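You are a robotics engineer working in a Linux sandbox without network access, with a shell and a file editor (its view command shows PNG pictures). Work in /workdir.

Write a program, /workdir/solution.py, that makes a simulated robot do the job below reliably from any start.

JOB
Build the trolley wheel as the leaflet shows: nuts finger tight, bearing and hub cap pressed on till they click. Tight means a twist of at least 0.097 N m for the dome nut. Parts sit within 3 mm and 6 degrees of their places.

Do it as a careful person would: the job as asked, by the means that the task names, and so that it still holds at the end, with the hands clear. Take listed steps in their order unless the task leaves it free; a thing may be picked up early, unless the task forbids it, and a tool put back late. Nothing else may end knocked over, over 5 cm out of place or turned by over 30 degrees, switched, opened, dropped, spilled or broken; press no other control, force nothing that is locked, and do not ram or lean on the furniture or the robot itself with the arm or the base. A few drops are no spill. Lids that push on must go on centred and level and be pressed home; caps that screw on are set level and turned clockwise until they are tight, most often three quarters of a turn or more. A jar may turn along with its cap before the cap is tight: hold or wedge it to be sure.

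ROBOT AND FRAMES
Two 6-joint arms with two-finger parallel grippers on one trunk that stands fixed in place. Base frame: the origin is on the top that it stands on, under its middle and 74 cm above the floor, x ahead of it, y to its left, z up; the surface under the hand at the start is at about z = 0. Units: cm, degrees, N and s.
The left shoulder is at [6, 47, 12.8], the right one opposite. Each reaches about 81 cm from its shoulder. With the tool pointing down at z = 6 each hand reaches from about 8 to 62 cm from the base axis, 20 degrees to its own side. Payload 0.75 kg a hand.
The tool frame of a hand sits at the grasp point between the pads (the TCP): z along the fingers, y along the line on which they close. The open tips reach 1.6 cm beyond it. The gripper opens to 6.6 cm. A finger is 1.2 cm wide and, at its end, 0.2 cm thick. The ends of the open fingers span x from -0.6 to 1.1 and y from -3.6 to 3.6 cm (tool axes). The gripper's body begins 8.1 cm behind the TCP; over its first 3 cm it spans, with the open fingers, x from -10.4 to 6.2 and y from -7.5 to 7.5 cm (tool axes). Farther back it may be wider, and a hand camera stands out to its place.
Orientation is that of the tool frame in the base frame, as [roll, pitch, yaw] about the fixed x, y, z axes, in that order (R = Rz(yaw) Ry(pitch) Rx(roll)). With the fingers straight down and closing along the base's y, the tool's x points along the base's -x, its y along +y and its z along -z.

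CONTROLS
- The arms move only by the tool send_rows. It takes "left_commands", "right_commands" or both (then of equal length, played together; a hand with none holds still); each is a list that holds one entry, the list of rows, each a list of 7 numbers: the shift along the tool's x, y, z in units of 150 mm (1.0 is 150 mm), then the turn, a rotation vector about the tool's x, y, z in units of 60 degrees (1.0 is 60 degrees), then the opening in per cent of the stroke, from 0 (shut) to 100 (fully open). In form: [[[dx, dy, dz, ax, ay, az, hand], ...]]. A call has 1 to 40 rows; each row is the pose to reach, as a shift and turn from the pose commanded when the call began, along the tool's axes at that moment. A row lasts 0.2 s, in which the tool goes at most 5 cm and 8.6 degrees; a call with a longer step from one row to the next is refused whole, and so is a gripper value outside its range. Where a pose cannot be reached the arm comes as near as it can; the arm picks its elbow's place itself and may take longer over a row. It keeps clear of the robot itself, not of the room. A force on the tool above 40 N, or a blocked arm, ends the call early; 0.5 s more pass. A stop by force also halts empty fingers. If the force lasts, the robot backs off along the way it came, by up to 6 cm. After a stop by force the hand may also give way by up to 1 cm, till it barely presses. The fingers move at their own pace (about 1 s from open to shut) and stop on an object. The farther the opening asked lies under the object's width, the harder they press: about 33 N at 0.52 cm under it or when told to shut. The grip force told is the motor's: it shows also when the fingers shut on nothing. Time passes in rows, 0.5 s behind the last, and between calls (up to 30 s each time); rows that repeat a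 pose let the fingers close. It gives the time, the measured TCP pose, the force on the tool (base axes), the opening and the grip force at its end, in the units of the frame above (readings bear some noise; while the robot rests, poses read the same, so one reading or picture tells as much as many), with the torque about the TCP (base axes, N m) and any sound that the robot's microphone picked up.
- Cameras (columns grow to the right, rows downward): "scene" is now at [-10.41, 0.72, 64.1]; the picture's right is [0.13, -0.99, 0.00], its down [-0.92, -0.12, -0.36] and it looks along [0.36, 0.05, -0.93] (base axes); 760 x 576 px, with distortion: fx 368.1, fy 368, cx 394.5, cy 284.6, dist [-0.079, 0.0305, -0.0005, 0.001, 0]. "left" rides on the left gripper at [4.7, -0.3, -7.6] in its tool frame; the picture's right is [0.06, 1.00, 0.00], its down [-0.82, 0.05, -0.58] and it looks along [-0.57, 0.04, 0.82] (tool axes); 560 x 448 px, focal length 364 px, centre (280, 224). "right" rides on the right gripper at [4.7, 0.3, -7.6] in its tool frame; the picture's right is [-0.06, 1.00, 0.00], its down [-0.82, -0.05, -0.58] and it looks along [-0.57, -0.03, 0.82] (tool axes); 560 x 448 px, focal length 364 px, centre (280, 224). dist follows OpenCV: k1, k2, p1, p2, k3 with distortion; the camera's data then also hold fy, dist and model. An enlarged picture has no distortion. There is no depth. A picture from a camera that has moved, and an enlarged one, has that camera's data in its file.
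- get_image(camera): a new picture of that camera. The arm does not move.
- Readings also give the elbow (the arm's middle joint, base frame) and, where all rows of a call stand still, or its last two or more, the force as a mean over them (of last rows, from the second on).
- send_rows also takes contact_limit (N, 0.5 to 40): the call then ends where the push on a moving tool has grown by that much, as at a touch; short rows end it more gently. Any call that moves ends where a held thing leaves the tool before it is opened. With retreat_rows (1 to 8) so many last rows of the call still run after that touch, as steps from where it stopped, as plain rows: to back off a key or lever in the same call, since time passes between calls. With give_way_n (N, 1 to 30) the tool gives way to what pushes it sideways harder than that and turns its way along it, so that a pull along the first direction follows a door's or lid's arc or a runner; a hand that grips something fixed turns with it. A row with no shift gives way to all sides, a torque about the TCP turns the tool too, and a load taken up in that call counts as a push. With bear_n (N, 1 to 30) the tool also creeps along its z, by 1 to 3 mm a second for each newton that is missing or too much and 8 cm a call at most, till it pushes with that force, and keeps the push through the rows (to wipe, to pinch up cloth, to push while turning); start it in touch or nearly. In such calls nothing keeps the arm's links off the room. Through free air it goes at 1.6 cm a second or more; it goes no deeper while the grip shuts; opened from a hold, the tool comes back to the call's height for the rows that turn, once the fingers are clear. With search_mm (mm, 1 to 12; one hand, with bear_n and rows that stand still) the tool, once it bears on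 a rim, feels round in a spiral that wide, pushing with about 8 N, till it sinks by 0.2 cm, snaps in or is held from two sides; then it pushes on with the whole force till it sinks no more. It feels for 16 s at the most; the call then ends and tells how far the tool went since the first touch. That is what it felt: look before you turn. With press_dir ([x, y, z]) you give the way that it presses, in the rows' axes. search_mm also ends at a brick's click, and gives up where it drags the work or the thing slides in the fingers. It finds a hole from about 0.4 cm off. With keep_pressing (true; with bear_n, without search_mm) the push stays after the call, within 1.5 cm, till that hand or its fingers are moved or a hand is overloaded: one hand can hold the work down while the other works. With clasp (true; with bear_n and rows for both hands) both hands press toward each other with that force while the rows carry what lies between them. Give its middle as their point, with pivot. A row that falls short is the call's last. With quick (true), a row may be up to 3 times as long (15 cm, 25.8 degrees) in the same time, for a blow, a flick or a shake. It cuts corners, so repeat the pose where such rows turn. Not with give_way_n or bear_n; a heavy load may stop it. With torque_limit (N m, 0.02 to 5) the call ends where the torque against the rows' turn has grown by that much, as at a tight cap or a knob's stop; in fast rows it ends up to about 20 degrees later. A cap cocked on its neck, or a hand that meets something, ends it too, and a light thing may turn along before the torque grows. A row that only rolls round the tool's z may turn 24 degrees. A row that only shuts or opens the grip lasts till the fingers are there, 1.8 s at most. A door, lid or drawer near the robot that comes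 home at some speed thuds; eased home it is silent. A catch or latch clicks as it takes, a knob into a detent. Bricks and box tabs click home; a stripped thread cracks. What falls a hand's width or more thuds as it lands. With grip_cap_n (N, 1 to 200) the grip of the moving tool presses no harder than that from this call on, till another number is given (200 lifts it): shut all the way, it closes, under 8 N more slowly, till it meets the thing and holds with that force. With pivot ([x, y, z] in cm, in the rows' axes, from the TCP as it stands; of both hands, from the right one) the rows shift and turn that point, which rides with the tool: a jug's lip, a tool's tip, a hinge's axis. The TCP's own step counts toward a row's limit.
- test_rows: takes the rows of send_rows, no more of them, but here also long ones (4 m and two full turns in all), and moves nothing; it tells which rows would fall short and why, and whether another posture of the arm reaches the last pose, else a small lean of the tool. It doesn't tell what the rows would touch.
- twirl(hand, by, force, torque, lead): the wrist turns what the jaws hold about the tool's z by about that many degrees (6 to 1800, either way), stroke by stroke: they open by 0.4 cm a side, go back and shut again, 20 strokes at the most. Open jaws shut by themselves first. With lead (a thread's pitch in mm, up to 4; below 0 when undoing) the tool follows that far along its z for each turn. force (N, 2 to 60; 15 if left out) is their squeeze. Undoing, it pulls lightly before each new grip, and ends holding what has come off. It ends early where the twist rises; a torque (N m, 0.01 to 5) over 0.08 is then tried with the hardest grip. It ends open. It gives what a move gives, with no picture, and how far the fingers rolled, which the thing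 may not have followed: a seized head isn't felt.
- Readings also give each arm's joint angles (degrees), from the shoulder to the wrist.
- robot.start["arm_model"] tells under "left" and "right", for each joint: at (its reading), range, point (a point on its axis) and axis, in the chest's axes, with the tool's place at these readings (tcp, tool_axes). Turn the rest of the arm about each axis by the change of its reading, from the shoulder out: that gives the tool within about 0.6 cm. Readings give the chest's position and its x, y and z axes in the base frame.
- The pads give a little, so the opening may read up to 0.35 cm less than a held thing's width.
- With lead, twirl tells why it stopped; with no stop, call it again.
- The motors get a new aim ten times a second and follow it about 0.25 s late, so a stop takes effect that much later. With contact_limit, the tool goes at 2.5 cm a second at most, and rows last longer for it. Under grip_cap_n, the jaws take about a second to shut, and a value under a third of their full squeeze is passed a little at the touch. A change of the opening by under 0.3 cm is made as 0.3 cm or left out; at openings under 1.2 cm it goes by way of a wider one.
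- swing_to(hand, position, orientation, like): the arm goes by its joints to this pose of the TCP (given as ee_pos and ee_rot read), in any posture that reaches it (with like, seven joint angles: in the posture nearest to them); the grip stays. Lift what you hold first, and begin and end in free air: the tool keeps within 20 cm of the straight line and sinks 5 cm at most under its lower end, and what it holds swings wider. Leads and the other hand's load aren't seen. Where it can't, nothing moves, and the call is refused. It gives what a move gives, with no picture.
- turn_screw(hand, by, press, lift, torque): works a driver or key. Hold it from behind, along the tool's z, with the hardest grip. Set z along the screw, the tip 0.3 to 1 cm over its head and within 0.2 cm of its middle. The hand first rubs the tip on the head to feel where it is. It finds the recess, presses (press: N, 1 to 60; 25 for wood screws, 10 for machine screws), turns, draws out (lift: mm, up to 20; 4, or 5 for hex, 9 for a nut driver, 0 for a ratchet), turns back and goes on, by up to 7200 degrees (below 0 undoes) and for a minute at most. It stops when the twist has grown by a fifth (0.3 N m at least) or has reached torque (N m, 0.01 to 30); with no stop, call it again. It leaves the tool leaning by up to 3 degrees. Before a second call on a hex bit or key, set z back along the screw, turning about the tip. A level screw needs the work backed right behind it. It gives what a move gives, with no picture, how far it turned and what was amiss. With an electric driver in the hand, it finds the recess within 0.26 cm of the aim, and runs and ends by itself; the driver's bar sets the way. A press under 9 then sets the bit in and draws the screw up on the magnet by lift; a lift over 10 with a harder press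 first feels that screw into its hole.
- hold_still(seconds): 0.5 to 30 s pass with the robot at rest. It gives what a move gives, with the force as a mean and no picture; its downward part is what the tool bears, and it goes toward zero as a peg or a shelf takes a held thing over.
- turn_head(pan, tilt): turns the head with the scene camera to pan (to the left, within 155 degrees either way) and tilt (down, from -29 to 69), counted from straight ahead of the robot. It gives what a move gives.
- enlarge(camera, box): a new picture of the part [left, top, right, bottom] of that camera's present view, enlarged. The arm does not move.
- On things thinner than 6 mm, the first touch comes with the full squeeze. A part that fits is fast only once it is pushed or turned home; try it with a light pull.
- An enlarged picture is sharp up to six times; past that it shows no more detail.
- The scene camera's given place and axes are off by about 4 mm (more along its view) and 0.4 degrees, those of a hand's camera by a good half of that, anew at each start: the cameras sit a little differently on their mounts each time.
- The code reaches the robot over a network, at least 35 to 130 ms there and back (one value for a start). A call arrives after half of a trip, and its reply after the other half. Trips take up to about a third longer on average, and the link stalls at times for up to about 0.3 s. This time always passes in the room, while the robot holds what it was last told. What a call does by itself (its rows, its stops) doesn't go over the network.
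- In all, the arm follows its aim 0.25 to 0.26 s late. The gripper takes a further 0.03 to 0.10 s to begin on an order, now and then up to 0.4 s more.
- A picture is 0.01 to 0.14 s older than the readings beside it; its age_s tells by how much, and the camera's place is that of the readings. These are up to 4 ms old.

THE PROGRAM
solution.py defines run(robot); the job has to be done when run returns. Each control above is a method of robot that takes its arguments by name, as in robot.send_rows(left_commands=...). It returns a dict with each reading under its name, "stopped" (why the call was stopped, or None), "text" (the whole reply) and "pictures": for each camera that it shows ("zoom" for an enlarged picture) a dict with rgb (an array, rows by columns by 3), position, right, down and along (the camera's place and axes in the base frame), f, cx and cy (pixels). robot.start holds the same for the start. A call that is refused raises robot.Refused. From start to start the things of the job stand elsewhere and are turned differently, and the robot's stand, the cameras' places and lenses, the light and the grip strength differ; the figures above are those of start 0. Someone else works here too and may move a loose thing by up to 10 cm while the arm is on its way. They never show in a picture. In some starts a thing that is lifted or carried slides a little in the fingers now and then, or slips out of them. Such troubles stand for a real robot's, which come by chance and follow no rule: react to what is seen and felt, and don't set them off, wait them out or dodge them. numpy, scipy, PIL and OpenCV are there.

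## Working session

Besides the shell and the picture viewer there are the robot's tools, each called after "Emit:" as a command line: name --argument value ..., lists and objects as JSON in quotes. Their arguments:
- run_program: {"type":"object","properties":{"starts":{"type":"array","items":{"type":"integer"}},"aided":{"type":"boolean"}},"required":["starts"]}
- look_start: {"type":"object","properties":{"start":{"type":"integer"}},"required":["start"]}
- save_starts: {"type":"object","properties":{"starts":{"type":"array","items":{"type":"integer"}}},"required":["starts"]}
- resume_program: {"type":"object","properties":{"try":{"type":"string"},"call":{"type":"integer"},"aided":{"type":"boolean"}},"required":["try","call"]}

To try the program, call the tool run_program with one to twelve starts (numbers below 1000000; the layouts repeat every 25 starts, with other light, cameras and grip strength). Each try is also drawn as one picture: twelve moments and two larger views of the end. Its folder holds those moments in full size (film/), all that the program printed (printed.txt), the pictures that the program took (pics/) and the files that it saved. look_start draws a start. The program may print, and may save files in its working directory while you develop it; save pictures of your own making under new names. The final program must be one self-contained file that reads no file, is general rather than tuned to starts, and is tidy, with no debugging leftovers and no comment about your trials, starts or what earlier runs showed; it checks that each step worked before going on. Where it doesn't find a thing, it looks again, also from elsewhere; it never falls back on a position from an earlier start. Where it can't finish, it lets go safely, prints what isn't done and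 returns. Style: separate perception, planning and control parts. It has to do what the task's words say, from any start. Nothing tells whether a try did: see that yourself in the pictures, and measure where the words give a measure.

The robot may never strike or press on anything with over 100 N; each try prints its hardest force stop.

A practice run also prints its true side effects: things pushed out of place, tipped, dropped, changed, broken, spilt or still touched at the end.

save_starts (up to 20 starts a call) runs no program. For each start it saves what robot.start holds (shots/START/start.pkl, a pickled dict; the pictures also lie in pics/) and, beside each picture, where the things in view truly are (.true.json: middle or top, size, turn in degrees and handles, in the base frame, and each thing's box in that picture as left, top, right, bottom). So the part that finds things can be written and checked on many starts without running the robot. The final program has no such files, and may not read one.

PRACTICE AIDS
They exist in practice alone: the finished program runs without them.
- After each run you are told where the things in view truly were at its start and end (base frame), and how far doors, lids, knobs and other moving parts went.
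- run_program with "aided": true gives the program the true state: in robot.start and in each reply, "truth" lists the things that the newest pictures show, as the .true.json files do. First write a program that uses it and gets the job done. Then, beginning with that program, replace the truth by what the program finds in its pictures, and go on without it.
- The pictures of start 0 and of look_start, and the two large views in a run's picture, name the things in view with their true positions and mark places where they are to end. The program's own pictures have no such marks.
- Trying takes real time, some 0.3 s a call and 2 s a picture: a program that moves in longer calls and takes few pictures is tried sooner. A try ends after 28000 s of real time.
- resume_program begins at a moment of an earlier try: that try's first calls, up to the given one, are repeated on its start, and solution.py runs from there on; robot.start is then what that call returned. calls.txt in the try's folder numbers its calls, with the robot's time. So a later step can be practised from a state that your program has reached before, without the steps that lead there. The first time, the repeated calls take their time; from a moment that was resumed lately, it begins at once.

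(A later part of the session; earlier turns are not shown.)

```bash
cd /workdir; cat src/g_arm.py
```

```text
# ======================================================================================
# Control: moving an arm whose joints are soft and stick
# ======================================================================================
FULL_OPENING = 6.6
TIP = 1.58                    # the fingertips lie this far beyond the tool's origin
MAST = np.array([-4.0, 0.0])  # where the mast passes the height of a travelling gripper
MAST_ROOM, BASE_ROOM = 17.0, 20.0
JOINT_STIFFNESS = np.array([4.0, 5.5])  # of shoulder and elbow, in N m per degree


class Failure(Exception):
    """A step that could not be done."""


class WheelLost(Failure):
    """The wheel has to be found anew."""


def take_picture(robot, camera, box=None):
    if box is None:
        return Picture(robot.get_image(camera=camera)["pictures"][camera])
    return Picture(robot.enlarge(camera=camera, box=box)["pictures"]["zoom"])


def straight(start, goal, pace):
    """Poses on the straight way to `goal`, at most `pace` cm and 6 degrees apart."""
    step = difference(goal, start)
    count = int(np.ceil(max(np.linalg.norm(step[:3]) / pace, np.degrees(np.linalg.norm(step[3:])) / 6, 0.5)))
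    return [pose(start[:3, 3] + step[:3] * k / count, turn(step[3:] * k / count) @ start[:3, :3])
            for k in range(1, count + 1)]


def away_from(position, centre, room):
    away = position[:2] - centre[:2]
    return np.r_[centre[:2] + away * max(1.0, room / np.linalg.norm(away)), position[2]]


def through(corners, pace):
    path = []
    for before, after in zip(corners, corners[1:]):
        if np.abs(difference(after, before)).max() > 1e-3:
            path += straight(before, after, pace)
    return path or corners[-1:]


class Arm:
    """One arm. Its goals are true poses of the tool; it turns them into commands that allow for the
    calibration and for how far each joint trails its command in either direction."""

    def __init__(self, robot, side):
        start = robot.start
        self.robot, self.side = robot, side
        self.chain = Chain(start["arm_model"][side], pose(start["chest position"], np.transpose(start["chest axes"])))
        self.shoulder = self.chain.points[1]
        self.clockwise = np.sign(self.chain.axes[5] @ self.chain.tool[:3, 2])
        self.lens = Picture(start["pictures"][side])
        self.told_mount = inverse(self.chain.tool) @ self.lens.camera
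        self.calibration = Calibration(self.chain, self.told_mount)
        self.camera_fit = 0.75    # how well the fingers' edges matched when the camera's mount was last set
        self.extra_trail = {1: np.zeros(6), -1: np.zeros(6)}
        self.opening = FULL_OPENING
        self.aim = None           # the commanded joint angles; None when the robot has changed them
        self.clicked = False      # whether a click was heard since this was last cleared
        self.read(start)

    # ---- readings ----
    def read(self, reply):
        self.reply = reply
        self.width = reply[self.side + "_width"]
        self.clicked |= bool(re.search("heard.*(snap|click)", reply["text"]))
        joints = np.radians(reply[self.side + "_joint angles"])[self.chain.used]
        rotation = Rotation.from_euler("xyz", reply[self.side + "_ee_rot"], degrees=True).as_matrix()
        angles = self.chain.solve(pose(reply[self.side + "_ee_pos"], rotation), joints)
        self.angles = joints if angles is None else angles
        return reply

    @property
    def tool(self):
        return self.calibration.tool(self.angles)

    @property
    def rolled(self):
        """How far the last joint is turned, in degrees, clockwise as seen along the fingers."""
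        return self.clockwise * float(np.degrees(self.angles[5]))

    def bearing(self, position):
        return heading(np.asarray(position)[:2] - self.shoulder[:2])

    def reach(self, position):
        return flat_distance(position, self.shoulder)

    def fit_camera(self):
        """Finds how the camera sits on the hand, from a picture of the open fingers."""
        fit = fit_fingers(take_picture(self.robot, self.side), self.told_mount, self.width)
        note("fingers", self.side, fit.share, difference(inverse(fit.place), self.told_mount))
        if fit.share > self.camera_fit:
            self.calibration.given_mount, self.camera_fit = inverse(fit.place), fit.share

    def look(self, box=None):
        """A picture from the hand's camera, or a box of it enlarged, with its true pose and the fingers masked."""
        if self.camera_fit < 0.85 and self.width > FULL_OPENING - 0.2:
            self.fit_camera()
        picture = take_picture(self.robot, self.side, box)
        angles = self.chain.solve(picture.camera @ inverse(self.told_mount), self.angles)
        self.angles = self.angles if angles is None else angles
        picture.camera = self.tool @ self.calibration.mount()
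        hide_fingers(picture, self.calibration.mount(), self.width)
        return picture

    def look_at(self, point, radius):
        self.lens.camera = self.tool @ self.calibration.mount()
        return self.look(self.lens.box_round(point, radius))

    def viewpoint(self, target, facing, distance, pitch=0.0, angle=20.0):
        """The tool's pose from which the camera has `target` at a distance, `angle` degrees off the fingers."""
        rotation = pointing_down((0, 0, 0), facing, pitch)[:3, :3]
        return pose(target - rotation @ (self.told_mount[:3, 3] + distance * turn_y(-angle) @ UP), rotation)

    # ---- commands ----
    def trail(self, angles, way):
        """How far each joint's command must lead it while it turns in the direction `way`."""
        reach = self.reach(self.chain.forward(angles)[:3, 3])
        usual = ([0.2, 0.6 - 0.017 * reach, 0.1, 0.1, 0.1, 0.2] if way > 0 else
                 [-0.2, -0.05 * reach, -0.65, -0.1, -0.22, -0.2])
        return np.radians(usual) + self.extra_trail[way]

    def lead(self, force=None):
        """How far the command must lead each joint for the hand to bear down with a force. With none, it is
        the middle of the joints' play, where the hand stays and presses on nothing."""
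        lead = (self.trail(self.angles, 1) + self.trail(self.angles, -1)) / 2
        if force is not None:
            torques = -self.chain.jacobian(self.angles)[2, 1:3] * force / 100
            lead[1:3] = self.trail(self.angles, 1)[1:3] + np.radians(torques / JOINT_STIFFNESS)
        return lead

    def rows(self, aims, opening):
        """Rows that lead through the given commanded joint angles."""
        start = self.chain.forward(self.aim)
        poses = [self.chain.forward(aim) for aim in aims]
        return [self.row(inverse(start) @ each, opening) for each in poses]

    @staticmethod
    def row(step, opening):
        return [*map(float, step[:3, 3] / 15), *map(float, np.degrees(rotvec_of(step[:3, :3])) / 60),
                float(np.clip(100 * opening / FULL_OPENING, 0, 100))]

    def send(self, rows, **options):
        return self.read(self.robot.send_rows(**{self.side + "_commands": [rows]}, **options))

    def command(self, aims, **options):
        """Leads the joints' command through the given angles. Gives the robot's reply."""
        reply = self.send(self.rows(aims, self.opening), **options)
        self.aim = None if "short" in reply["text"] else self.angles if reply["stopped"] else aims[-1]
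        return reply

    def take_command(self):
        """Gives the arm a known command where it stands. Only for free air."""
        aim = self.angles + self.lead()
        goal = self.chain.forward(aim)
        like = np.zeros(7)
        like[self.chain.used] = np.degrees(aim)
        try:
            self.read(self.robot.swing_to(hand=self.side, position=goal[:3, 3].tolist(), like=like.tolist(),
                                          orientation=Rotation.from_matrix(goal[:3, :3]).as_euler("xyz", degrees=True).tolist()))
        except self.robot.Refused:
            self.read(self.robot.hold_still(seconds=0.5))
        self.aim = aim

    def plan(self, path):
        """The joint angles along a path of true poses, or None where one is out of reach."""
        angles, result = self.angles, []
        for goal in path:
            angles = self.calibration.angles_for(goal, angles)
            if angles is None or np.any(angles < self.chain.low + 0.05) or np.any(angles > self.chain.high - 0.05):
                return None
            result.append(angles)
        return result

    def follow(self, path, opening=None, free=True, **options):
        """Moves through a list of true poses, one row each. `free` says that nothing is touched on
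        the way, so that the move tells how far the joints trail."""
        if self.aim is None:
            self.take_command()
        self.opening = self.opening if opening is None else opening
        targets = self.plan(path)
        if targets is None:
            raise Failure("a pose is out of the %s arm's reach" % self.side)
        aims, before = [], self.angles
        lead, heading_of = self.aim - self.angles, np.zeros(6)
        for target in targets:
            step = target - before
            wanted = np.where(step > 0, self.trail(target, 1), self.trail(target, -1))
            change = (wanted - lead) * np.minimum(1, np.abs(step) / np.radians(0.08))
            lead = lead + change
            heading_of = np.where(heading_of * step > 0, heading_of + step, np.where(np.abs(step) > 2e-4, step, heading_of))
            if np.abs(change).max() > np.radians(0.5):
                aims.append(before + lead)
            aims.append(target + lead)
            before = target
        aims = self.within_row_limits(aims) + aims[-1:]
        for first in range(0, len(aims), 20):
            reply = self.command(aims[first:first + 20], **options)
            if reply["stopped"] or self.aim is None:
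                note("force", reply[self.side + "_force"], np.degrees(np.array(aims[first:first + 20]) - self.angles)[:8])
                raise Failure("the %s arm was stopped: %s" % (self.side, reply["stopped"] or "it fell short"))
        note("moved", self.side, self.tool[:3, 3], difference(self.tool, path[-1])[:3], np.degrees(self.aim - self.angles), np.degrees(heading_of))
        if free:
            for way in (1, -1):
                error = self.aim - self.angles - self.trail(self.angles, way)
                self.extra_trail[way] += 0.5 * np.clip(error, -0.02, 0.02) * (heading_of * way > np.radians(0.25))

    def within_row_limits(self, aims):
        result, before = [], self.aim
        for aim in aims:
            step = difference(self.chain.forward(aim), self.chain.forward(before))
            count = int(np.ceil(max(np.linalg.norm(step[:3]) / 4.5, np.degrees(np.linalg.norm(step[3:])) / 8, 0.5)))
            result += [before + (aim - before) * k / count for k in range(1, count + 1)]
            before = aim
        return result

    def can_follow(self, path, opening, then=()):
        """Whether a path, and some further poses near its end, are in reach and clear of the robot itself."""
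        targets = self.plan(path + list(then))
        if targets is None:
            return False
        if self.aim is None:
            self.take_command()
        picked = np.unique(np.r_[np.linspace(0, len(path) - 1, 30).round(), len(path):len(targets)].astype(int))
        try:
            reply = self.robot.test_rows(**{self.side + "_commands": [self.rows([targets[k] for k in picked], opening)]})
        except self.robot.Refused:
            return False
        return "every row is in reach" in reply["text"]

    def move(self, goal, pace=2.5, **options):
        self.follow(straight(self.tool, goal, pace), **options)

    def lift(self, height, pace=1.0, **options):
        self.move(raised(self.tool, height), pace, **options)

    def settle(self, goal, tolerance=0.06, run_up=1.5, tries=6):
        """Comes to rest at `goal`, taking a run-up from above as often as the joints stick short of it."""
        side = np.cross(UP, direction(self.bearing(goal[:3, 3])))
        start = pose(run_up * (UP + 0.25 * side - 0.2 * np.cross(side, UP))) @ goal
        for _ in range(tries):
            self.move(start)
            self.follow(straight(start, goal, 0.5))
            miss = difference(self.tool, goal)
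            if np.linalg.norm(miss[:2]) < tolerance and abs(miss[2]) < 2.5 * tolerance:
                break

    def in_the_open(self, position):
        return away_from(away_from(position, MAST, MAST_ROOM), self.shoulder, BASE_ROOM)

    def route(self, goal, height):
        """A way to `goal`: up to `height`, across, clear of the mast and the arm's base, then down."""
        start = self.tool
        if flat_distance(start[:3, 3], goal[:3, 3]) < 6 and min(start[2, 3], goal[2, 3]) > height - 6 \
                and np.linalg.norm(difference(goal, start)[3:]) < np.radians(45):
            return straight(start, goal, 2.5)
        ends = [pose(np.r_[end[:2, 3], max(end[2, 3], height)], end[:3, :3]) for end in (start, goal)]
        places = [self.in_the_open(end[:3, 3]) for end in ends]
        twists = [wrap(facing_of(end) - self.bearing(end[:3, 3])) for end in ends]
        leans = [rotvec_of(turn_z(-facing_of(end)) @ end[:3, :3] @ np.diag([-1.0, 1.0, -1.0])) for end in ends]
        count = int(np.ceil(max(np.linalg.norm(places[1] - places[0]) / 2.5, abs(twists[1] - twists[0]) / 6, 1)))
        corners = [start, ends[0]]
        for share in np.arange(count + 1) / count:
            place, twist, lean = (first + share * (last - first) for first, last in (places, twists, leans))
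            place = self.in_the_open(place)
            corners.append(pose(place, turn_z(self.bearing(place) + twist) @ turn(lean) @ np.diag([-1.0, 1.0, -1.0])))
        return through(corners + [ends[1], goal], 3.0)

    def travel(self, goal, height=15.0, **options):
        self.follow(self.route(goal, height), **options)

    # ---- fingers and forces ----
    def grip(self, opening, **options):
        """Opens or shuts the fingers where the hand is."""
        self.opening = opening
        self.send([self.row(np.eye(4), opening)] * 2, **options)

    def holds(self, width):
        return self.opening == 0 and width - 0.45 < self.width < width + 0.3

    def back_off(self, distance):
        """Draws the hand back along its fingers, whatever its command has become."""
        count = int(np.ceil(distance))
        self.send([self.row(pose(-UP * distance * k / count), self.opening) for k in range(1, count + 1)])
        self.aim = None

    def let_go(self):
        """Lowers the hand till it touches, opens it and draws it back."""
        down = self.tool[:3, :3].T @ -UP * max(self.tool[2, 3] - TIP, 0.0)
        self.send([self.row(pose(down * k / 30), self.opening) for k in range(1, 31)], contact_limit=8)
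        self.grip(FULL_OPENING)
        self.back_off(6)

    def seek(self, force, width):
        """Bears down and feels round in a spiral till what it holds sinks in."""
        self.send([self.row(np.eye(4), self.opening)] * 10, bear_n=force, search_mm=10 * width)
        self.aim = None

    def over(self, anchor):
        """The pose `anchor`, but at the hand's present height and roll."""
        return pose(np.r_[anchor[:2, 3], self.tool[2, 3]], turn_z(facing_of(self.tool) - facing_of(anchor)) @ anchor[:3, :3])

    def angles_over(self, anchor):
        angles = self.calibration.angles_for(self.over(anchor), self.angles)
        if angles is None or self.aim is None:
            raise Failure("the %s hand has lost its place" % self.side)
        return angles

    def bear(self, anchor, force=None):
        """Presses straight down over `anchor`; with no force, lets up. Gives the robot's reply."""
        goal = self.angles_over(anchor) + self.lead(force)
        aims = self.within_row_limits([(self.aim + goal) / 2, goal])
        return self.command(aims + aims[-1:] * (1 if force is None else 3))

    def roll(self, anchor, degrees, pace, force=None):
        """Turns the hand clockwise about its fingers by `pace` degrees a row, bearing down with a force or none.
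        Gives how many degrees the wrist then lags behind its command."""
        start = self.angles_over(anchor) + self.lead(force)
        start[5] = self.aim[5]
        count, stroke = int(np.ceil(abs(degrees) / pace)), np.eye(6)[5] * np.radians(degrees) * self.clockwise
        aims = self.within_row_limits([start]) + [start + stroke * k / count for k in range(1, count + 1)]
        reply = self.command(aims + aims[-1:])
        if self.aim is None or reply["stopped"]:
            raise Failure("the %s hand could not turn: %s" % (self.side, reply["stopped"] or "it fell short"))
        return abs(np.degrees(self.aim[5] - self.angles[5]))
```

```bash
cd /workdir; cat src/j_bench.py
```

```text
# ======================================================================================
# Planning: looking for parts, picking them up and setting them down
# ======================================================================================
PAD = 0.3            # the middle of the finger pads lies this far along the tool's x
TYRE_WALL = 7.42     # radius of the middle of the tyre's wall
CARRY = 8.0          # height of a carried part's underside
LOOKOUTS = [(16, 20), (4, 22), (30, 20), (22, 40)]


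def upright(frame, height=0.0):
    """A pose stood upright about the point at `height` on its axis."""
    return standing(apply(frame, height * UP) - height * UP, yaw_of(frame))


def nearest_yaw(yaw, wanted, symmetry):
    return wanted + wrap(yaw - wanted, symmetry) if symmetry else wanted


def grasp_of(kind, part, facing, pitch=0.0, side=0):
    """The tool's pose for gripping a part. The tyre is taken by its wall, on the tool's one `side`.
    Pitched fingers have their lowest corner near the part's middle."""
    tool = pointing_down(part[:3, 3] + kind.tips * UP, facing, pitch)
    return tool @ pose([0.35 * np.sign(pitch) - PAD * (pitch != 0 or kind is not NUT), side * TYRE_WALL, -TIP])


def opening_for(kind):
    return min(FULL_OPENING, kind.width + (0.7 if kind is STUDDED else 1.5))


def carry_height(kind):
    return CARRY + kind.tips + TIP


class Load:
    """A part in a hand. `held` is its pose in the tool's frame, `gripped` was that when the fingers shut."""

    def __init__(self, arm, kind, held):
        self.arm, self.kind, self.held, self.gripped = arm, kind, held, held

    @property
    def pose(self):
        return self.arm.tool @ self.held


class Bench:
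    """What is known of the table, and the handling of the parts on it."""

    def __init__(self, robot):
        self.robot = robot
        self.arms = [Arm(robot, side) for side in ("left", "right")]
        self.fixtures = MAST_POSTS + [(*arm.shoulder[:2], *post) for arm in self.arms for post in BASE_POSTS]
        self.loose = {TYRE: 1, OUTER: 1, NUT: 4, TUBE: 1, BEARING: 1, CAP: 1}
        self.spots = {kind: [] for kind in self.loose}
        self.wheel = None
        self.witness = None      # the arm that has measured the wheel's pose
        self.stage = STUDDED     # what the wheel looks like by now
        self.nuts = {}           # stud -> whether the nut on it is tight
        self.moved = False       # whether the wheel has been moved since its nuts were counted
        self.load = None
        self.tried = []          # the poses chosen in this step, and in its failed attempts
        self.shunned = []

    # ---- room ----
    def arm_for(self, position):
        arm = min(self.arms, key=lambda arm: arm.reach(position))
        self.park(self.other(arm))
        return arm

    def other(self, arm):
        return self.arms[1 - self.arms.index(arm)]

    def park(self, arm):
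        home = pointing_down(arm.shoulder * [1, 1, 0] + [24, 0, 22], 0)
        if np.linalg.norm(difference(home, arm.tool)[:3]) > 3:
            arm.travel(home, 16)

    def obstacles(self, leaving=None):
        """Cylinders round all that stands on the table, but for the part at `leaving`."""
        things = [(kind, spot) for kind, spots in self.spots.items() for spot in spots] + [(self.stage, self.wheel[:3, 3])]
        return self.fixtures + [post for kind, spot in things for post in kind.posts_at(spot, 0.4)
                                if leaving is None or flat_distance(spot, leaving) > 1.5]

    def choose(self, arm, options, opening, height, rise=0.0, leaving=None):
        """The cheapest of the (cost, pose, ...) options that the hand can come down to from `rise` above,
        with some room to spare."""
        posts = self.obstacles(leaving)

        def cost(option):
            twist = wrap(facing_of(option[1]) - arm.bearing(option[1][:3, 3]))
            shunned = sum(np.abs(difference(option[1], other) * [1, 1, 1, 8, 8, 8]).max() < 1.5 for other in self.shunned)
            return option[0] + abs(twist) / 90 + 100 * (abs(twist) > 165) + shunned + crowding(option[1], opening, posts)

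        for option in sorted(options, key=cost)[:50]:
            goal = option[1]
            spare = [pose(0.6 * direction(angle) + z * UP) @ goal for z in (1.5, -0.3) for angle in (0, 90, 180, 270)]
            if arm.can_follow(arm.route(raised(goal, rise), height), opening, spare):
                note("chose", cost(option), goal[:3, 3], wrap(facing_of(goal) - arm.bearing(goal[:3, 3])), tilt_of(goal))
                self.tried.append(goal)
                return option[1:]
        raise Failure("the %s hand has no room there" % arm.side)

    def free_spot(self, arm, kind, near):
        """The nearest place where a part can be set down and taken up again with the hand upright."""
        posts = self.obstacles()
        places = [place for place in TABLE if 5 < place[0] < 31 and abs(place[1]) < 47 and 24 < arm.reach(place) < 48
                  and flat_distance(place, MAST) > 21]
        return min(places, key=lambda place: flat_distance(place, near)
                   + 20 * max(0.0, kind.posts[0][0] + 3.5 - clearance(place[None], posts)))

    # ---- looking ----
    def view(self, arm, target, distance, twist=0.0, height=14.0, angle=20.0):
        """Takes an empty hand to where its camera has a good view of a point."""
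        facing = arm.bearing(target) + twist
        views = [(abs(pitch) / 20 + abs(aside) / 45, arm.viewpoint(target, facing + aside, distance, pitch, angle))
                 for aside in range(-90, 91, 30) for pitch in (0, -15, 15, -30)]
        arm.travel(self.choose(arm, views, FULL_OPENING, height)[0], height, opening=FULL_OPENING)

    def lookouts(self):
        """Yields picture takers that overlook the table: the scene camera, then the hands from several places."""
        for arm in self.arms:
            self.park(arm)
        yield lambda box=None: take_picture(self.robot, "scene", box)
        for x, y in LOOKOUTS:
            for arm in self.arms:
                target = np.array([x, y * np.sign(arm.shoulder[1]), 0])
                self.park(self.other(arm))
                try:
                    self.view(arm, target, 32, height=18)
                except Failure:
                    continue
                yield arm.look

    def take_stock(self, look):
        """Adds the loose parts that a camera shows to those that are known."""
        wanted = {kind: count for kind, count in self.loose.items() if count}
        for kind, spots in spot_parts(look, wanted, self.fixtures + self.stage.posts_at(self.wheel[:3, 3], 0.0)).items():
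            others = [old for old in self.spots[kind] if all(flat_distance(old, new) > 2.5 for new in spots)]
            self.spots[kind] = (spots + others)[:self.loose[kind]]

    def survey(self):
        for look in self.lookouts():
            self.take_stock(look)
            if all(len(self.spots[kind]) == count for kind, count in self.loose.items()):
                return

    def wheel_picture(self, arm, point, radius):
        """A picture round a point, with the nuts on the wheel and the part in the hand masked."""
        picture = arm.look_at(point, radius)
        for stud in self.nuts:
            picture.hide_part(NUT, self.wheel @ pose(STUD_PLACES[stud] + FLANGE_TOP * UP))
        if not self.loose[CAP]:
            picture.hide_part(CAP, raised(self.wheel, SEATS[CAP]))
        if self.load and self.load.arm is arm and not self.load.kind.large:
            picture.hide_part(self.load.kind, self.load.pose)
        return picture

    def sight(self, arm, kind, guess, spread, again=False):
        """Measures a standing part with the hand's camera, which also refines the arm's calibration.
        `again` says that the arm has just seen the same part from elsewhere."""
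        picture = self.wheel_picture(arm, apply(guess, kind.height / 2 * UP), min(kind.radius, 10 if kind is TYRE else 6) + spread)
        fit = locate(picture, kind, guess, spread, 6.0 if kind.large else 0.3)
        if fit is None:
            return None
        if kind is STUDDED:
            twin = locate(picture, OUTER, fit.pose, 0.5, 2.0)
            if twin and twin.share > fit.share:
                return None
        flat = bool(kind.large and kind.symmetry)
        level = min((0.0, kind.level), key=lambda level: abs(fit.pose[2, 3] - level))
        depth_error = 0.003 if flat else 0.03 if kind in (NUT, TUBE) else 0.008
        level_fits = arm.calibration.learn(arm.angles, fit.place, level, depth_error, flat, again)
        camera = arm.tool @ arm.calibration.mount()
        seen = camera @ fit.place
        if level_fits and not kind.large:
            seen[:3, 3] = along_rays(apply(seen, kind.height * UP), camera[:3, 3], level + kind.height) - kind.height * UP
        return seen

    def sight_wheel(self, arm, spread=3.0, again=False):
        """Measures the wheel, where it was last or else anywhere in the hand's view."""
        before, seen = self.wheel, self.sight(arm, self.stage, self.wheel, spread, again)
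        if seen is None:
            for _, point in sorted(marks_in(arm.look(), self.stage.mark), key=lambda mark: flat_distance(mark[1], self.wheel[:3, 3])):
                self.wheel = standing(point * [1, 1, 0], yaw_of(self.wheel))
                seen = self.sight(arm, self.stage, self.wheel, 3.0)
                if seen is not None:
                    break
            else:
                raise WheelLost("the wheel is not where it was")
        self.wheel = standing(upright(seen, self.stage.mark.height)[:3, 3], nearest_yaw(yaw_of(seen), yaw_of(self.wheel), 90))
        self.witness = arm
        self.moved |= flat_distance(self.wheel[:3, 3], before[:3, 3]) > 4 or abs(wrap(yaw_of(self.wheel) - yaw_of(before))) > 15

    def look_over_wheel(self, arm):
        self.park(self.other(arm))
        self.view(arm, apply(self.wheel, 3 * UP), 24)
        self.sight_wheel(arm)

    def find_wheel(self):
        """Looks for the wheel all over the table."""
        yaw, self.moved = 0.0 if self.wheel is None else yaw_of(self.wheel), True
        for look in self.lookouts():
            for spot in sorted(spot_parts(look, {self.stage: 2}, self.fixtures)[self.stage], key=lambda spot: abs(spot[1])):
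                self.wheel = standing(spot, yaw)
                arm = self.arm_for(spot)
                try:
                    self.view(arm, spot + 3 * UP, 26, height=18)
                    return self.sight_wheel(arm, 4.0)
                except Failure:
                    continue
        raise Failure("the %s was not found" % self.stage.name)

    def calibrate(self, arm):
        """Two views of the wheel from different sides tell how the arm's readings are off."""
        self.park(self.other(arm))
        for distance, twist in ((24, 0), (20, 45 * np.sign(arm.shoulder[1]))):
            self.view(arm, apply(self.wheel, 3 * UP), distance, twist, 18)
            self.sight_wheel(arm, again=twist != 0)

    def inspect_spots(self, kind):
        """Takes a close look at the places where a kind of part was seen, till one is there."""
        while self.spots[kind]:
            spot = max(self.spots[kind], key=lambda spot: np.hypot(spot[0], spot[1]))
            arm = self.arm_for(spot)
            guess = standing([spot[0], spot[1], max(spot[2], kind.level)])
            self.spots[kind] = [other for other in self.spots[kind] if other is not spot]
            self.view(arm, apply(guess, kind.height / 2 * UP), 17 + kind.radius)
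            part = self.sight(arm, kind, guess, 4.0)
            if part is not None:
                self.spots[kind].append(part[:3, 3])
                return arm, upright(part)
        return None

    def find(self, kind):
        """Gives a loose part's pose and the arm that has just seen it."""
        found, lookouts = self.inspect_spots(kind), self.lookouts()
        while found is None:
            look = next(lookouts, None)
            if look is None:
                raise Failure("no %s was found" % kind.name)
            self.take_stock(look)
            found = self.inspect_spots(kind)
        return found

    # ---- handling ----
    def grasps(self, arm, kind, part):
        """(cost, pose, facing, pitch, side) for the ways to grip a part."""
        if kind is NUT:
            facings = yaw_of(part) + np.arange(0, 360, 60)
        elif kind is STUDDED:
            facings = yaw_of(part) + np.arange(45, 360, 90)
        else:
            facings = arm.bearing(part[:3, 3]) + np.arange(0, 360, 20)
        pitches = (0,) if kind.large else (0, -15, 15, -30, 30)
        side = int(np.sign(arm.shoulder[1])) if kind is TYRE else 0
        return [(3 * (pitch != 0) + abs(pitch) / 30, grasp_of(kind, part, facing, pitch, side), facing, pitch, side)
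                for facing in facings for pitch in pitches]

    def grab(self, arm, kind, part):
        """Grips a part that the arm has seen, and lifts it a little."""
        opening, rise = opening_for(kind), max(3.5, kind.height - kind.tips + 2)
        grasp, facing, pitch, side = self.choose(arm, self.grasps(arm, kind, part), opening, 11, rise, part[:3, 3])
        arm.travel(raised(grasp, rise), 11, opening=FULL_OPENING if kind.large else opening + 1.0)
        seen = self.sight(arm, kind, part, 1.0, again=True)
        if seen is None or flat_distance(seen[:3, 3], part[:3, 3]) > 1.0:
            raise Failure("the %s is no longer where it was" % kind.name)
        if kind is not TYRE:
            part = standing(seen[:3, 3], nearest_yaw(yaw_of(seen), yaw_of(part), kind.symmetry))
        if not kind.large:
            facing = nearest_yaw(yaw_of(part), facing, kind.symmetry)
            part = standing(part[:3, 3], facing)
        grasp = grasp_of(kind, part, facing, pitch, side)
        arm.grip(opening)
        arm.settle(raised(grasp, rise - 2.5) if kind.large else grasp, 0.1 if kind.large else 0.06, 1.0)
        if kind.large:
            arm.move(grasp, 0.5)
        held = inverse(arm.tool) @ part
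        held[1, 3] = -side * TYRE_WALL
        arm.grip(0)
        note("grabbed", kind.name, held[:3, 3], arm.width)
        if not arm.holds(kind.width):
            raise Failure("the fingers missed the %s" % kind.name)
        self.load = Load(arm, kind, held)
        if kind in self.spots:
            self.spots[kind] = [spot for spot in self.spots[kind] if flat_distance(spot, part[:3, 3]) > 1.5]
        arm.lift(1.0 if kind is STUDDED else 3.0, 0.5, free=False)
        return self.load

    def release(self, rise):
        arm, kind, self.load = self.load.arm, self.load.kind, None
        arm.grip(opening_for(kind) if kind.large else kind.width + 0.9)
        arm.lift(rise, free=False)

    def set_down(self, spot, height):
        """Stands the load on the table."""
        load = self.load
        turned = load.arm.bearing(spot) - load.arm.bearing(load.pose[:3, 3]) if load.kind is not STUDDED else 0
        part = standing([spot[0], spot[1], 0], yaw_of(load.pose) + turned)
        load.arm.travel(raised(part, 1.0) @ inverse(load.held), height)
        load.arm.move(raised(part, -0.1) @ inverse(load.held), 0.3, free=False)
        self.release(load.kind.height - load.kind.tips + 2)

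    def set_aside(self):
        kind = self.load.kind
        spot = self.free_spot(self.load.arm, kind, self.load.pose[:3, 3])
        self.set_down(spot, carry_height(kind))
        self.spots[kind].append(spot)

    def fetch(self, kind):
        """Picks up a part with the hand upright; from a cramped place it is first moved to a free one."""
        for _ in range(3):
            arm, part = self.find(kind)
            if tilt_of(self.grab(arm, kind, part).held) < 8:
                return self.load
            self.set_aside()
        raise Failure("the %s cannot be taken with the hand upright" % kind.name)

    def clear_hands(self):
        """Sets down what is still held and parks the hands."""
        reply = self.robot.hold_still(seconds=0.5)
        for arm in self.arms:
            arm.read(reply)
            if not (self.load and self.load.arm is arm and arm.holds(self.load.kind.width)):
                self.load = None if self.load and self.load.arm is arm else self.load
                arm.grip(min(FULL_OPENING, arm.width + 0.8))
            if arm.tool[2, 3] < 13:
                arm.back_off(4)
        if self.load:
            self.park(self.other(self.load.arm))
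            if self.load.kind is STUDDED:
                self.set_down(self.wheel[:3, 3], 0.0)
            else:
                self.set_aside()
        for arm in self.arms:
            self.park(arm)
```

```bash
cd /workdir; cat src/k_build.py
```

```text
# ======================================================================================
# Planning: the steps of the leaflet
# ======================================================================================
PITCH = 0.125                                  # of the studs' thread
THREAD_START = 5.87                            # where a nut's underside rests before it is turned
RUN_PRESS, TIGHT_PRESS = 6.0, 12.0             # keep the hand on the nut, and the wheel from turning along
TIGHT_STEP = 12.0
TIGHT_LAG = 0.75                               # degrees that the wrist gives under 0.15 N m
NUT_OPENING = 2.0
FINGERTIPS = np.array([PAD, 0, TIP])
HUB_FACINGS = [(0, facing) for facing in range(45, 360, 90)]
PRESS_OPENINGS = {TUBE: 0.9, BEARING: 1.5, CAP: 2.2}
ATTEMPTS = 6


def sits_right(part, aside, above):
    """Whether a pose, taken from a part's seat, is centred, low and level."""
    return part is not None and np.linalg.norm(part[:2, 3]) < aside and part[2, 3] < above and tilt_of(part) < 3


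class Builder(Bench):
    def build(self):
        """Takes the leaflet's steps in order, as far as they succeed."""
        steps = [("finding the parts", self.prepare), ("the studded half", self.make_room), ("the tyre", self.fit_tyre),
                 ("the outer half", self.fit_outer_half), ("the dome nuts", self.fit_nut),
                 ("the spacer tube", self.fit_tube), ("the bearing", lambda: self.fit_pressed(BEARING)),
                 ("the hub cap", lambda: self.fit_pressed(CAP))]
        try:
            while steps:
                note("=====", steps[0][0])
                self.attempt(steps[0][1])
                if steps[0][1] != self.fit_nut or sum(self.nuts.values()) == len(STUD_PLACES):
                    steps.pop(0)
            print("The wheel is built.")
        except Failure as failure:
            print("Stopped: %s. Not done: %s." % (failure, ", ".join(name for name, _ in steps)))
        try:
            self.attempt(self.clear_hands)
        except Failure as failure:
            print("The hands could not be parked: %s." % failure)
            if self.load:
                self.load.arm.let_go()

    def attempt(self, step):
        """Runs a step; after a failure it clears the hands and starts the step afresh."""
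        self.shunned, failure = [], None
        for _ in range(ATTEMPTS):
            self.tried = []
            try:
                if failure:
                    self.clear_hands()
                if isinstance(failure, WheelLost):
                    self.find_wheel()
                return step()
            except (Failure, self.robot.Refused) as error:
                note("FAILURE", error)
                failure = error
                self.shunned += self.tried[-1:]
        raise Failure(failure)

    def prepare(self):
        self.find_wheel()
        for arm in sorted(self.arms, key=lambda arm: arm.reach(self.wheel[:3, 3])):
            self.calibrate(arm)
        self.survey()

    def make_room(self):
        """Shifts the studded half a little if the tyre would meet the mast or a loose part."""
        here, posts = self.wheel[:3, 3] * [1, 1, 0], self.obstacles(self.wheel[:3, 3])
        shifts = [distance * direction(angle) for distance in (0, 1.5, 2.5, 3.5) for angle in range(0, 360, 15)]
        shift = min(shifts, key=lambda shift: np.linalg.norm(shift)
                    + 5 * max(0.0, 11.0 - clearance((here + shift)[None], posts)))
        if np.linalg.norm(shift) > 0:
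            arm = self.arm_for(here)
            self.look_over_wheel(arm)
            self.grab(arm, STUDDED, self.wheel)
            self.wheel = pose(shift) @ self.wheel
            self.set_down(self.wheel[:3, 3], 0.0)

    # ---- the large parts, guided by the other hand's camera ----
    def watch(self, eye):
        """Places a hand so that it sees the wheel from the side, clear of the other hand."""
        target = apply(self.wheel, 4 * UP)
        views = [((38 - distance) / 4 + (pitch + 20) / 20, eye.viewpoint(target, eye.bearing(target), distance, pitch, angle))
                 for distance in (38, 34, 30) for pitch, angle in ((-20, 27), (-5, 40))]
        eye.travel(self.choose(eye, views, FULL_OPENING, 20)[0], 20, opening=FULL_OPENING)

    def carry_watched(self, hover, offset, tolerance):
        """Brings the load to `hover` above the table, centred on the wheel and turned by `offset` and some
        quarter turns against it. Gives the tool's pose for that."""
        load = self.load
        arm, kind, eye = load.arm, load.kind, self.other(load.arm)
        self.watch(eye)
        self.sight_wheel(eye)
        goal = self.wheel[:3, 3] + hover * UP
        options = [(0, standing(goal + 2 * UP, yaw_of(self.wheel) + offset + yaw) @ inverse(load.held)) for yaw in range(0, 360, 90)]
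        tool, = self.choose(arm, options, 0, carry_height(kind), leaving=goal)
        arm.travel(tool, carry_height(kind))
        expected, spread = load.pose, 3.0
        for _ in range(5):
            fit = locate(eye.look_at(apply(expected, 2.5 * UP), kind.radius + spread), kind, expected, spread, 8.0)
            if fit is None or not arm.holds(kind.width):
                raise Failure("the %s does not show in the hand" % kind.name)
            expected, spread = standing(goal, nearest_yaw(yaw_of(self.wheel), yaw_of(fit.pose), kind.symmetry)), 1.0
            miss = difference(expected, fit.pose)
            tool = pose(load.pose[:3, 3] + miss[:3], turn(miss[3:]) @ load.pose[:3, :3]) @ inverse(load.held)
            note("watched", miss[:3], np.degrees(miss[3:]))
            if np.linalg.norm(miss[:2]) < tolerance and abs(miss[2]) < 0.4 and np.linalg.norm(miss[3:]) < tolerance / 4:
                break
            arm.settle(tool, tolerance, 1.0, 3)
        return tool

    def seating_of(self, kind, eye):
        """A large part's pose in the wheel's frame, as seen by the hand that has measured the wheel from there."""
        fit = locate(eye.look_at(apply(self.wheel, 2.5 * UP), kind.radius + 1.0), kind, self.wheel, 1.0, 8.0)
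        note("seated", kind.name, fit and (inverse(self.wheel) @ fit.pose)[:3, 2:].T, [(t["centre"], t["tilt"]) for t in self.robot.truth or [] if "rim" in t["name"] or "tyre" in t["name"]])
        return None if fit is None else inverse(self.wheel) @ fit.pose

    def press_down(self, spot):
        """Bears down with the shut fingertips on a `spot` in the wheel's frame."""
        arm = self.arm_for(apply(self.wheel, spot))
        self.look_over_wheel(arm)
        point = apply(self.wheel, spot)
        options = [(0, pointing_down(point, arm.bearing(point) + twist) @ pose(-FINGERTIPS)) for twist in range(-90, 91, 30)]
        tool, = self.choose(arm, options, 0, 12, 1.5, self.wheel[:3, 3])
        arm.travel(raised(tool, 1.5), 12, opening=0)
        arm.move(tool, 0.4, free=False)
        for force in (8, 12, 16, 16, 16):
            arm.bear(tool, force)
        arm.bear(tool)
        arm.lift(5.0, free=False)
        self.park(arm)

    def lay_tyre(self):
        load = self.fetch(TYRE)
        arm = load.arm
        seat = raised(self.carry_watched(6.0, 45 - heading(inverse(load.held)[:3, 3]), 0.15), -5.55)
        arm.move(seat, 0.4, free=False)
        note("tyre down", difference(arm.tool, seat))
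        if arm.tool[2, 3] - seat[2, 3] > 1.5:
            raise Failure("the tyre does not go down over the studded half")
        self.stage, self.loose[TYRE] = TYRED, 0
        self.release(7.0)

    def fit_tyre(self):
        if self.loose[TYRE]:
            self.lay_tyre()
        for _ in range(3):
            eye = self.witness
            self.park(self.other(eye))
            self.watch(eye)
            self.sight_wheel(eye)
            tyre = self.seating_of(TYRE, eye)
            if sits_right(tyre, 0.6, 0.6):
                return
            if tyre is None or np.linalg.norm(tyre[:2, 3]) > 1.5:
                break
            self.press_down(apply(tyre, TYRE_WALL * direction(heading(-tyre[:3, 2])) + TYRE.height * UP))
        self.stage, self.loose[TYRE], self.spots[TYRE] = STUDDED, 1, [self.wheel[:3, 3].copy()]
        raise Failure("the tyre does not sit right")

    def fit_outer_half(self):
        arm = self.fetch(OUTER).arm
        seat = raised(self.carry_watched(STUD_TOP + 0.5, 0, 0.06), RIM_FACE - STUD_TOP - 0.5)
        for height in (2.6, 1.0, 0.0):
            arm.move(raised(seat, height), 0.25, free=False)
            note("outer down", height, difference(arm.tool, raised(seat, height)), arm.reply[arm.side + "_force"])
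            if arm.tool[2, 3] - seat[2, 3] > height + 0.25:
                arm.seek(6, 0.3)
                note("searched", difference(arm.tool, seat))
                break
        if arm.tool[2, 3] - seat[2, 3] > 0.6:
            raise Failure("the outer half does not go down over the studs")
        self.load = None
        arm.grip(OUTER.width + 1.0)
        arm.back_off(4)
        self.park(arm)
        if not sits_right(self.seating_of(JOINED, self.other(arm)), 1.2, 0.45):
            self.spots[OUTER] = [apply(self.wheel, (RIM_FACE + 0.5) * UP)]
            raise Failure("the outer half does not sit right")
        self.stage, self.loose[OUTER], self.witness = JOINED, 0, arm

    # ---- the small parts, guided by the carrying hand's camera ----
    def check_load(self):
        """Measures how a small part sits in the fingers. One that has slid far has to be gripped anew."""
        load = self.load
        if load is None:
            return
        arm, expected = load.arm, load.arm.tool @ load.gripped
        fit = locate_held(arm.look_at(apply(expected, load.kind.height / 2 * UP), 2.6), load.kind, expected)
        if fit is None or not arm.holds(load.kind.width):
            raise Failure("the %s does not show in the fingers" % load.kind.name)
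        load.held = inverse(arm.tool) @ fit.pose
        slide = difference(load.held, load.gripped)
        if np.linalg.norm(slide[:3]) > (0.25 if load.kind is NUT else 0.45) or np.linalg.norm(slide[3:]) > np.radians(4):
            raise Failure("the %s has slid in the fingers" % load.kind.name)

    def measure_wheel_closely(self, arm):
        """Refines the wheel's pose from what shows of it beside the fingers."""
        picture = self.wheel_picture(arm, apply(self.wheel, FLANGE_TOP * UP), 7)
        fit = refine(picture, JOINED, self.wheel)
        if fit is None:
            raise WheelLost("the wheel does not show beside the fingers")
        self.wheel = upright(fit.pose, STUD_TOP)

    def hover(self, arm, spot, facings, tolerance, point=None, opening=0):
        """Brings the load's underside, or else a `point` of the tool, to a `spot` in the wheel's frame. `facings`
        are (cost, facing), also in the wheel's frame. Gives the tool's pose."""

        def tool_for(facing):
            return self.wheel @ pointing_down(spot, facing) @ pose(-(self.load.held[:3, 3] if point is None else point))

        options = [(cost, tool_for(facing), facing) for cost, facing in facings]
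        height = options[0][1][2, 3] - spot[2] + CARRY
        _, facing = self.choose(arm, options, max(opening, 2.0), height, 0, self.wheel[:3, 3])
        view = arm.viewpoint(apply(self.wheel, FLANGE_TOP * UP), yaw_of(self.wheel) + facing, 20, angle=18)
        arm.travel(raised(view, max(0.0, height - view[2, 3])), height, opening=opening)
        self.check_load()
        self.sight_wheel(arm)
        if self.moved:
            raise Failure("the wheel has been moved")
        arm.travel(raised(tool_for(facing), 1.5), 0)
        for allowed in tolerance + 0.015 * np.arange(7):
            arm.settle(tool_for(facing), 0.7 * allowed, 1.2, 3)
            self.measure_wheel_closely(arm)
            self.check_load()
            miss = difference(tool_for(facing), arm.tool)
            note("hover miss", miss[:3], np.degrees(miss[3:]), self.load and true_miss(self.robot, self.load.kind, spot))
            if np.linalg.norm(miss[:2]) < allowed:
                return tool_for(facing)
        raise Failure("the %s hand does not come to rest over the wheel" % arm.side)

    def bring_over(self, kind, spot, facings, tolerance=0.07):
        """Fetches a small part and holds it at a `spot` in the wheel's frame. Gives the arm and the tool's pose."""
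        arm = self.fetch(kind).arm
        return arm, self.hover(arm, spot, facings, tolerance)

    def find_on_wheel(self, kind, seat, most):
        """The pose, from its `seat` in the wheel's frame, of a small part that stands up to `most` over it.
        None if it shows there from no side."""
        arm, middle = self.witness, seat + (TOPS[kind][1] + most / 2) * UP
        self.park(self.other(arm))
        for twist in (0, 60, -60):
            self.view(arm, apply(self.wheel, middle), 17, twist, 12, 30)
            self.sight_wheel(arm)
            part = locate_over_seat(arm.look_at(apply(self.wheel, middle), 2.5), kind, self.wheel @ pose(seat), most)
            if part is not None:
                return inverse(self.wheel @ pose(seat)) @ part
        return None

    def nut_height(self, stud):
        """How far the nut on a stud stands over the flange; None if there is none."""
        nut = self.find_on_wheel(NUT, STUD_PLACES[stud] + FLANGE_TOP * UP, 0.8)
        return None if nut is None else nut[2, 3]

    def count_nuts(self):
        """Finds which studs carry a nut, if the wheel has been moved, and so maybe turned, before all are tight."""
        if self.moved and self.nuts and sum(self.nuts.values()) < len(STUD_PLACES):
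            studs = [stud for stud in range(len(STUD_PLACES)) if self.nut_height(stud) is not None]
            if len(studs) > len(self.nuts):
                raise Failure("the nuts on the wheel cannot be made out")
            self.nuts = dict.fromkeys(studs, all(self.nuts.values()))
            self.loose[NUT] = len(STUD_PLACES) - len(studs)
        self.moved = False

    def roll_window(self, arm):
        """The range of the hand's roll, in degrees, over which it can turn where it is."""
        ends = []
        for way in (-1, 1):
            for end in way * np.arange(152, -150, -30):
                path = [arm.tool @ pose(rotation=turn_z(angle - arm.rolled)) for angle in np.linspace(arm.rolled, end, 30)]
                if crowding(path[-1], 0, MAST_POSTS) < 1.5 and arm.can_follow(path, arm.opening):
                    break
            ends.append(float(end))
        if ends[1] - ends[0] < 120:
            raise Failure("the hand has no room to turn the nut")
        return ends

    def regrip(self, arm, anchor, low, height):
        """Opens, turns back by as many flats as there is room for, and shuts on a nut that stands `height` over
        the flange. Gives the wrist's lag when it turns freely."""
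        arm.bear(anchor)
        arm.grip(NUT_OPENING)
        lag = arm.roll(anchor, -60 * ((arm.rolled - low + 2) // 60), 20)
        for _ in range(3):
            miss = arm.tool[2, 3] - TIP - (self.wheel[2, 3] + FLANGE_TOP + height + 0.35)
            note("regrip", miss, difference(arm.tool, anchor)[:2], lag)
            if abs(miss) < 0.17:
                break
            arm.settle(raised(arm.over(anchor), -miss), 0.06, 0.8, 2)
        arm.grip(0)
        if not arm.holds(NUT.width):
            raise Failure("the nut is not between the fingers")
        return lag

    def run_down(self, arm, anchor, window, height):
        """Turns a nut down by `height`, stroke by stroke."""
        while height > 0.005:
            if window[1] - arm.rolled < 30:
                self.regrip(arm, anchor, window[0], height)
            stroke = min(window[1] - arm.rolled, 360 * height / PITCH)
            arm.roll(anchor, stroke, 20, RUN_PRESS)
            height -= PITCH * stroke / 360
            note("stroke", round(stroke), height, arm.tool[2, 3] - TIP - self.wheel[2, 3] - FLANGE_TOP, arm.width, true_nut(self.robot, anchor))

    def tighten(self, arm, anchor, window, most):
        """Turns a nut on in short steps, by `most` degrees at most, till it resists: till its corners start to
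        prise the fingers apart, which takes about 0.2 N m, or the wrist keeps lagging."""
        for step in range(int(most / TIGHT_STEP)):
            tips = arm.tool[2, 3] - TIP - self.wheel[2, 3] - FLANGE_TOP
            if step == 0 or window[1] - arm.rolled < TIGHT_STEP or tips < 0.03:
                free_lag = max(0.35, self.regrip(arm, anchor, window[0], 0.0))
                narrowest, strained = arm.width, 0
            lag = arm.roll(anchor, TIGHT_STEP, 6, TIGHT_PRESS)
            narrowest, strained = min(narrowest, arm.width), strained + 1 if lag > free_lag + TIGHT_LAG else 0
            note("step", lag, tips, arm.width, arm.reply[arm.side + "_grip_force"], true_nut(self.robot, anchor))
            if arm.width > narrowest + 0.015 or strained == 3:
                return
        raise Failure("the nut does not get tight")

    def start_nut(self, stud, facings):
        """Sets a nut on a stud. Gives the arm, the tool's pose on the stud's axis and how far the nut turns down freely."""
        arm, tool = self.bring_over(NUT, STUD_PLACES[stud] + (THREAD_START + 0.45) * UP, facings)
        tool = raised(tool, -0.55)
        arm.move(tool, 0.15, free=False)
        note("nut down", difference(arm.tool, tool), arm.rolled, true_nut(self.robot, tool))
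        tool = tool @ pose(self.load.held[:3, 3] * [1, 1, 0])
        self.load, self.nuts[stud] = None, False
        self.loose[NUT] -= 1
        return arm, tool, THREAD_START - FLANGE_TOP

    def resume_nut(self, stud, facings):
        """Takes hold of a nut that is on a stud already. Gives the same as start_nut."""
        arm, height = self.witness, self.nut_height(stud)
        if height is None:
            del self.nuts[stud]
            self.loose[NUT] += 1
            raise Failure("the nut has come off its stud")
        spot = STUD_PLACES[stud] + (FLANGE_TOP + max(height, 0) + NUT.tips + 1.8) * UP
        tool = raised(self.hover(arm, spot, facings, 0.1, TIP * UP, NUT_OPENING), -1.75)
        arm.move(tool, 0.3, free=False)
        arm.grip(0)
        if not arm.holds(NUT.width):
            raise Failure("the nut is not between the fingers")
        return arm, tool, height - 0.15

    def fit_nut(self):
        """Tightens a nut that is not yet tight, or else puts on the next one, crosswise."""
        if not self.nuts:
            self.look_over_wheel(self.witness)
        self.count_nuts()
        stud = min((stud for stud in (0, 2, 1, 3) if not self.nuts.get(stud)), key=lambda stud: stud not in self.nuts)
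        facings = [(abs(aside) / 90, 90 * stud + aside) for aside in range(-180, 180, 15)]
        resumed = stud in self.nuts
        arm, tool, height = (self.resume_nut if resumed else self.start_nut)(stud, facings)
        window = self.roll_window(arm)
        self.run_down(arm, tool, window, height)
        self.tighten(arm, tool, window, 900 if resumed else 300)
        arm.bear(tool)
        arm.grip(NUT_OPENING)
        arm.lift(3.0, free=False)
        height = self.nut_height(stud)
        note(true_nut(self.robot, tool))
        if height is None or height > 0.25:
            raise Failure("the nut is not down on the flange")
        self.nuts[stud] = True

    def press_home(self, kind, part):
        """Presses a part on the hub down with both fingertips, ever harder till it clicks. Of a cocked one, a
        finger meets the high side first."""
        arm, top = self.witness, SEATS[kind] + part[2, 3] + kind.height
        spot = max(top + np.linalg.norm(part[:2, 2]), BOSS_TOP) + 0.4
        facings = [(abs(direction(facing) @ part[:3, 2]) * 20, facing) for _, facing in HUB_FACINGS]
        tool = self.hover(arm, spot * UP, facings, 0.12, FINGERTIPS, PRESS_OPENINGS[kind])
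        arm.lift(top - spot - 0.1, 0.3, free=False)
        force = 6.0
        while force < 24 if kind is TUBE else force < 50 and not self.clicked():
            before = arm.tool[2, 3]
            reply = arm.bear(tool, force)
            note("press", force, arm.tool[2, 3] - TIP - self.wheel[2, 3], reply[arm.side + "_force"], true_miss(self.robot, kind, UP * 0))
            force += 10 if reply["stopped"] else 1 if before - arm.tool[2, 3] > 0.15 else 4
        arm.bear(tool)
        arm.lift(3.0, free=False)

    def find_on_hub(self, kind):
        part = self.find_on_wheel(kind, SEATS[kind] * UP, 2.5 if kind is TUBE else 1.2)
        note(true_miss(self.robot, kind, UP * 0))
        if part is None:
            self.loose[kind] = 1
            raise Failure("the %s is not on the hub" % kind.name)
        return part

    def insert_tube(self):
        arm, tool = self.bring_over(TUBE, (POCKET_FLOOR + 0.35) * UP, HUB_FACINGS)
        for depth in (1.0, POCKET_FLOOR + 0.35 + TUBE.tips - BOSS_TOP - 0.25):
            arm.move(raised(tool, -depth), 0.2, free=False)
            note("tube down", difference(arm.tool, raised(tool, -depth)), true_miss(self.robot, TUBE, UP * 0))
            if arm.tool[2, 3] - tool[2, 3] + depth > 0.35:
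                arm.seek(5, 0.3)
                break
        if arm.tool[2, 3] - tool[2, 3] > -1.0:
            raise Failure("the spacer tube does not go into the hub")
        self.load, self.loose[TUBE] = None, 0
        arm.grip(TUBE.width + 0.9)
        arm.back_off(3)

    def fit_tube(self):
        self.count_nuts()
        if self.loose[TUBE]:
            self.insert_tube()
        tube = self.find_on_hub(TUBE)
        if tube[2, 3] > 0.3:
            self.press_home(TUBE, tube)
            if self.find_on_hub(TUBE)[2, 3] > 0.4:
                raise Failure("the spacer tube is not down in the hub")

    def set_on_hub(self, kind):
        """Sets the bearing or the cap on the hub and starts it in with a light push."""
        arm, tool = self.bring_over(kind, (BOSS_TOP + 0.3) * UP, HUB_FACINGS, 0.12 if kind is CAP else 0.07)
        for each in self.arms:
            each.clicked = False
        arm.move(raised(tool, -0.6), 0.15, free=False)
        note("set on", difference(arm.tool, tool), true_miss(self.robot, kind, UP * 0))
        for force in (4, 8):
            arm.bear(tool, force)
            note("started", difference(arm.tool, tool), true_miss(self.robot, kind, UP * 0))
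        arm.bear(tool)
        self.loose[kind] = 0
        self.release(3.0)

    def take_bearing_off(self, part):
        """Lifts a cocked bearing off the hub, by the ends of the line that it has tipped about."""
        arm, facings = self.witness, [(0, heading(part[:3, 2]) + way) for way in (0, 180)]
        tool = raised(self.hover(arm, (BOSS_TOP + 1.3) * UP, facings, 0.1, FINGERTIPS, BEARING.width + 0.45), -1.35)
        arm.move(tool, 0.3, free=False)
        arm.bear(tool)
        arm.grip(0)
        note("taken off", difference(arm.tool, tool), arm.width, true_miss(self.robot, BEARING, UP * 0))
        if not arm.holds(BEARING.width):
            raise Failure("the fingers missed the bearing")
        self.load = Load(arm, BEARING, inverse(arm.tool) @ self.wheel @ raised(part, SEATS[BEARING]))
        self.loose[BEARING] = 1
        arm.lift(3.0, 0.5, free=False)

    def clicked(self):
        return any(arm.clicked for arm in self.arms)

    def fit_pressed(self, kind):
        self.count_nuts()
        set_on_now = self.loose[kind]
        if set_on_now:
            self.set_on_hub(kind)
        part = self.find_on_hub(kind)
        if kind is BEARING and set_on_now and tilt_of(part) > 8:
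            self.take_bearing_off(part)
            raise Failure("the bearing lay cocked on the hub")
        for _ in range(2):
            if part[2, 3] > 0.2 or not self.clicked():
                self.press_home(kind, part)
                part = self.find_on_hub(kind)
        if part[2, 3] > 0.2 or tilt_of(part) > 4:
            raise Failure("the %s is not down on its seat" % kind.name)
        if not self.clicked():
            print("The %s is down on its seat, but no click was heard." % kind.name)


def run(robot):
    Builder(robot).build()
```

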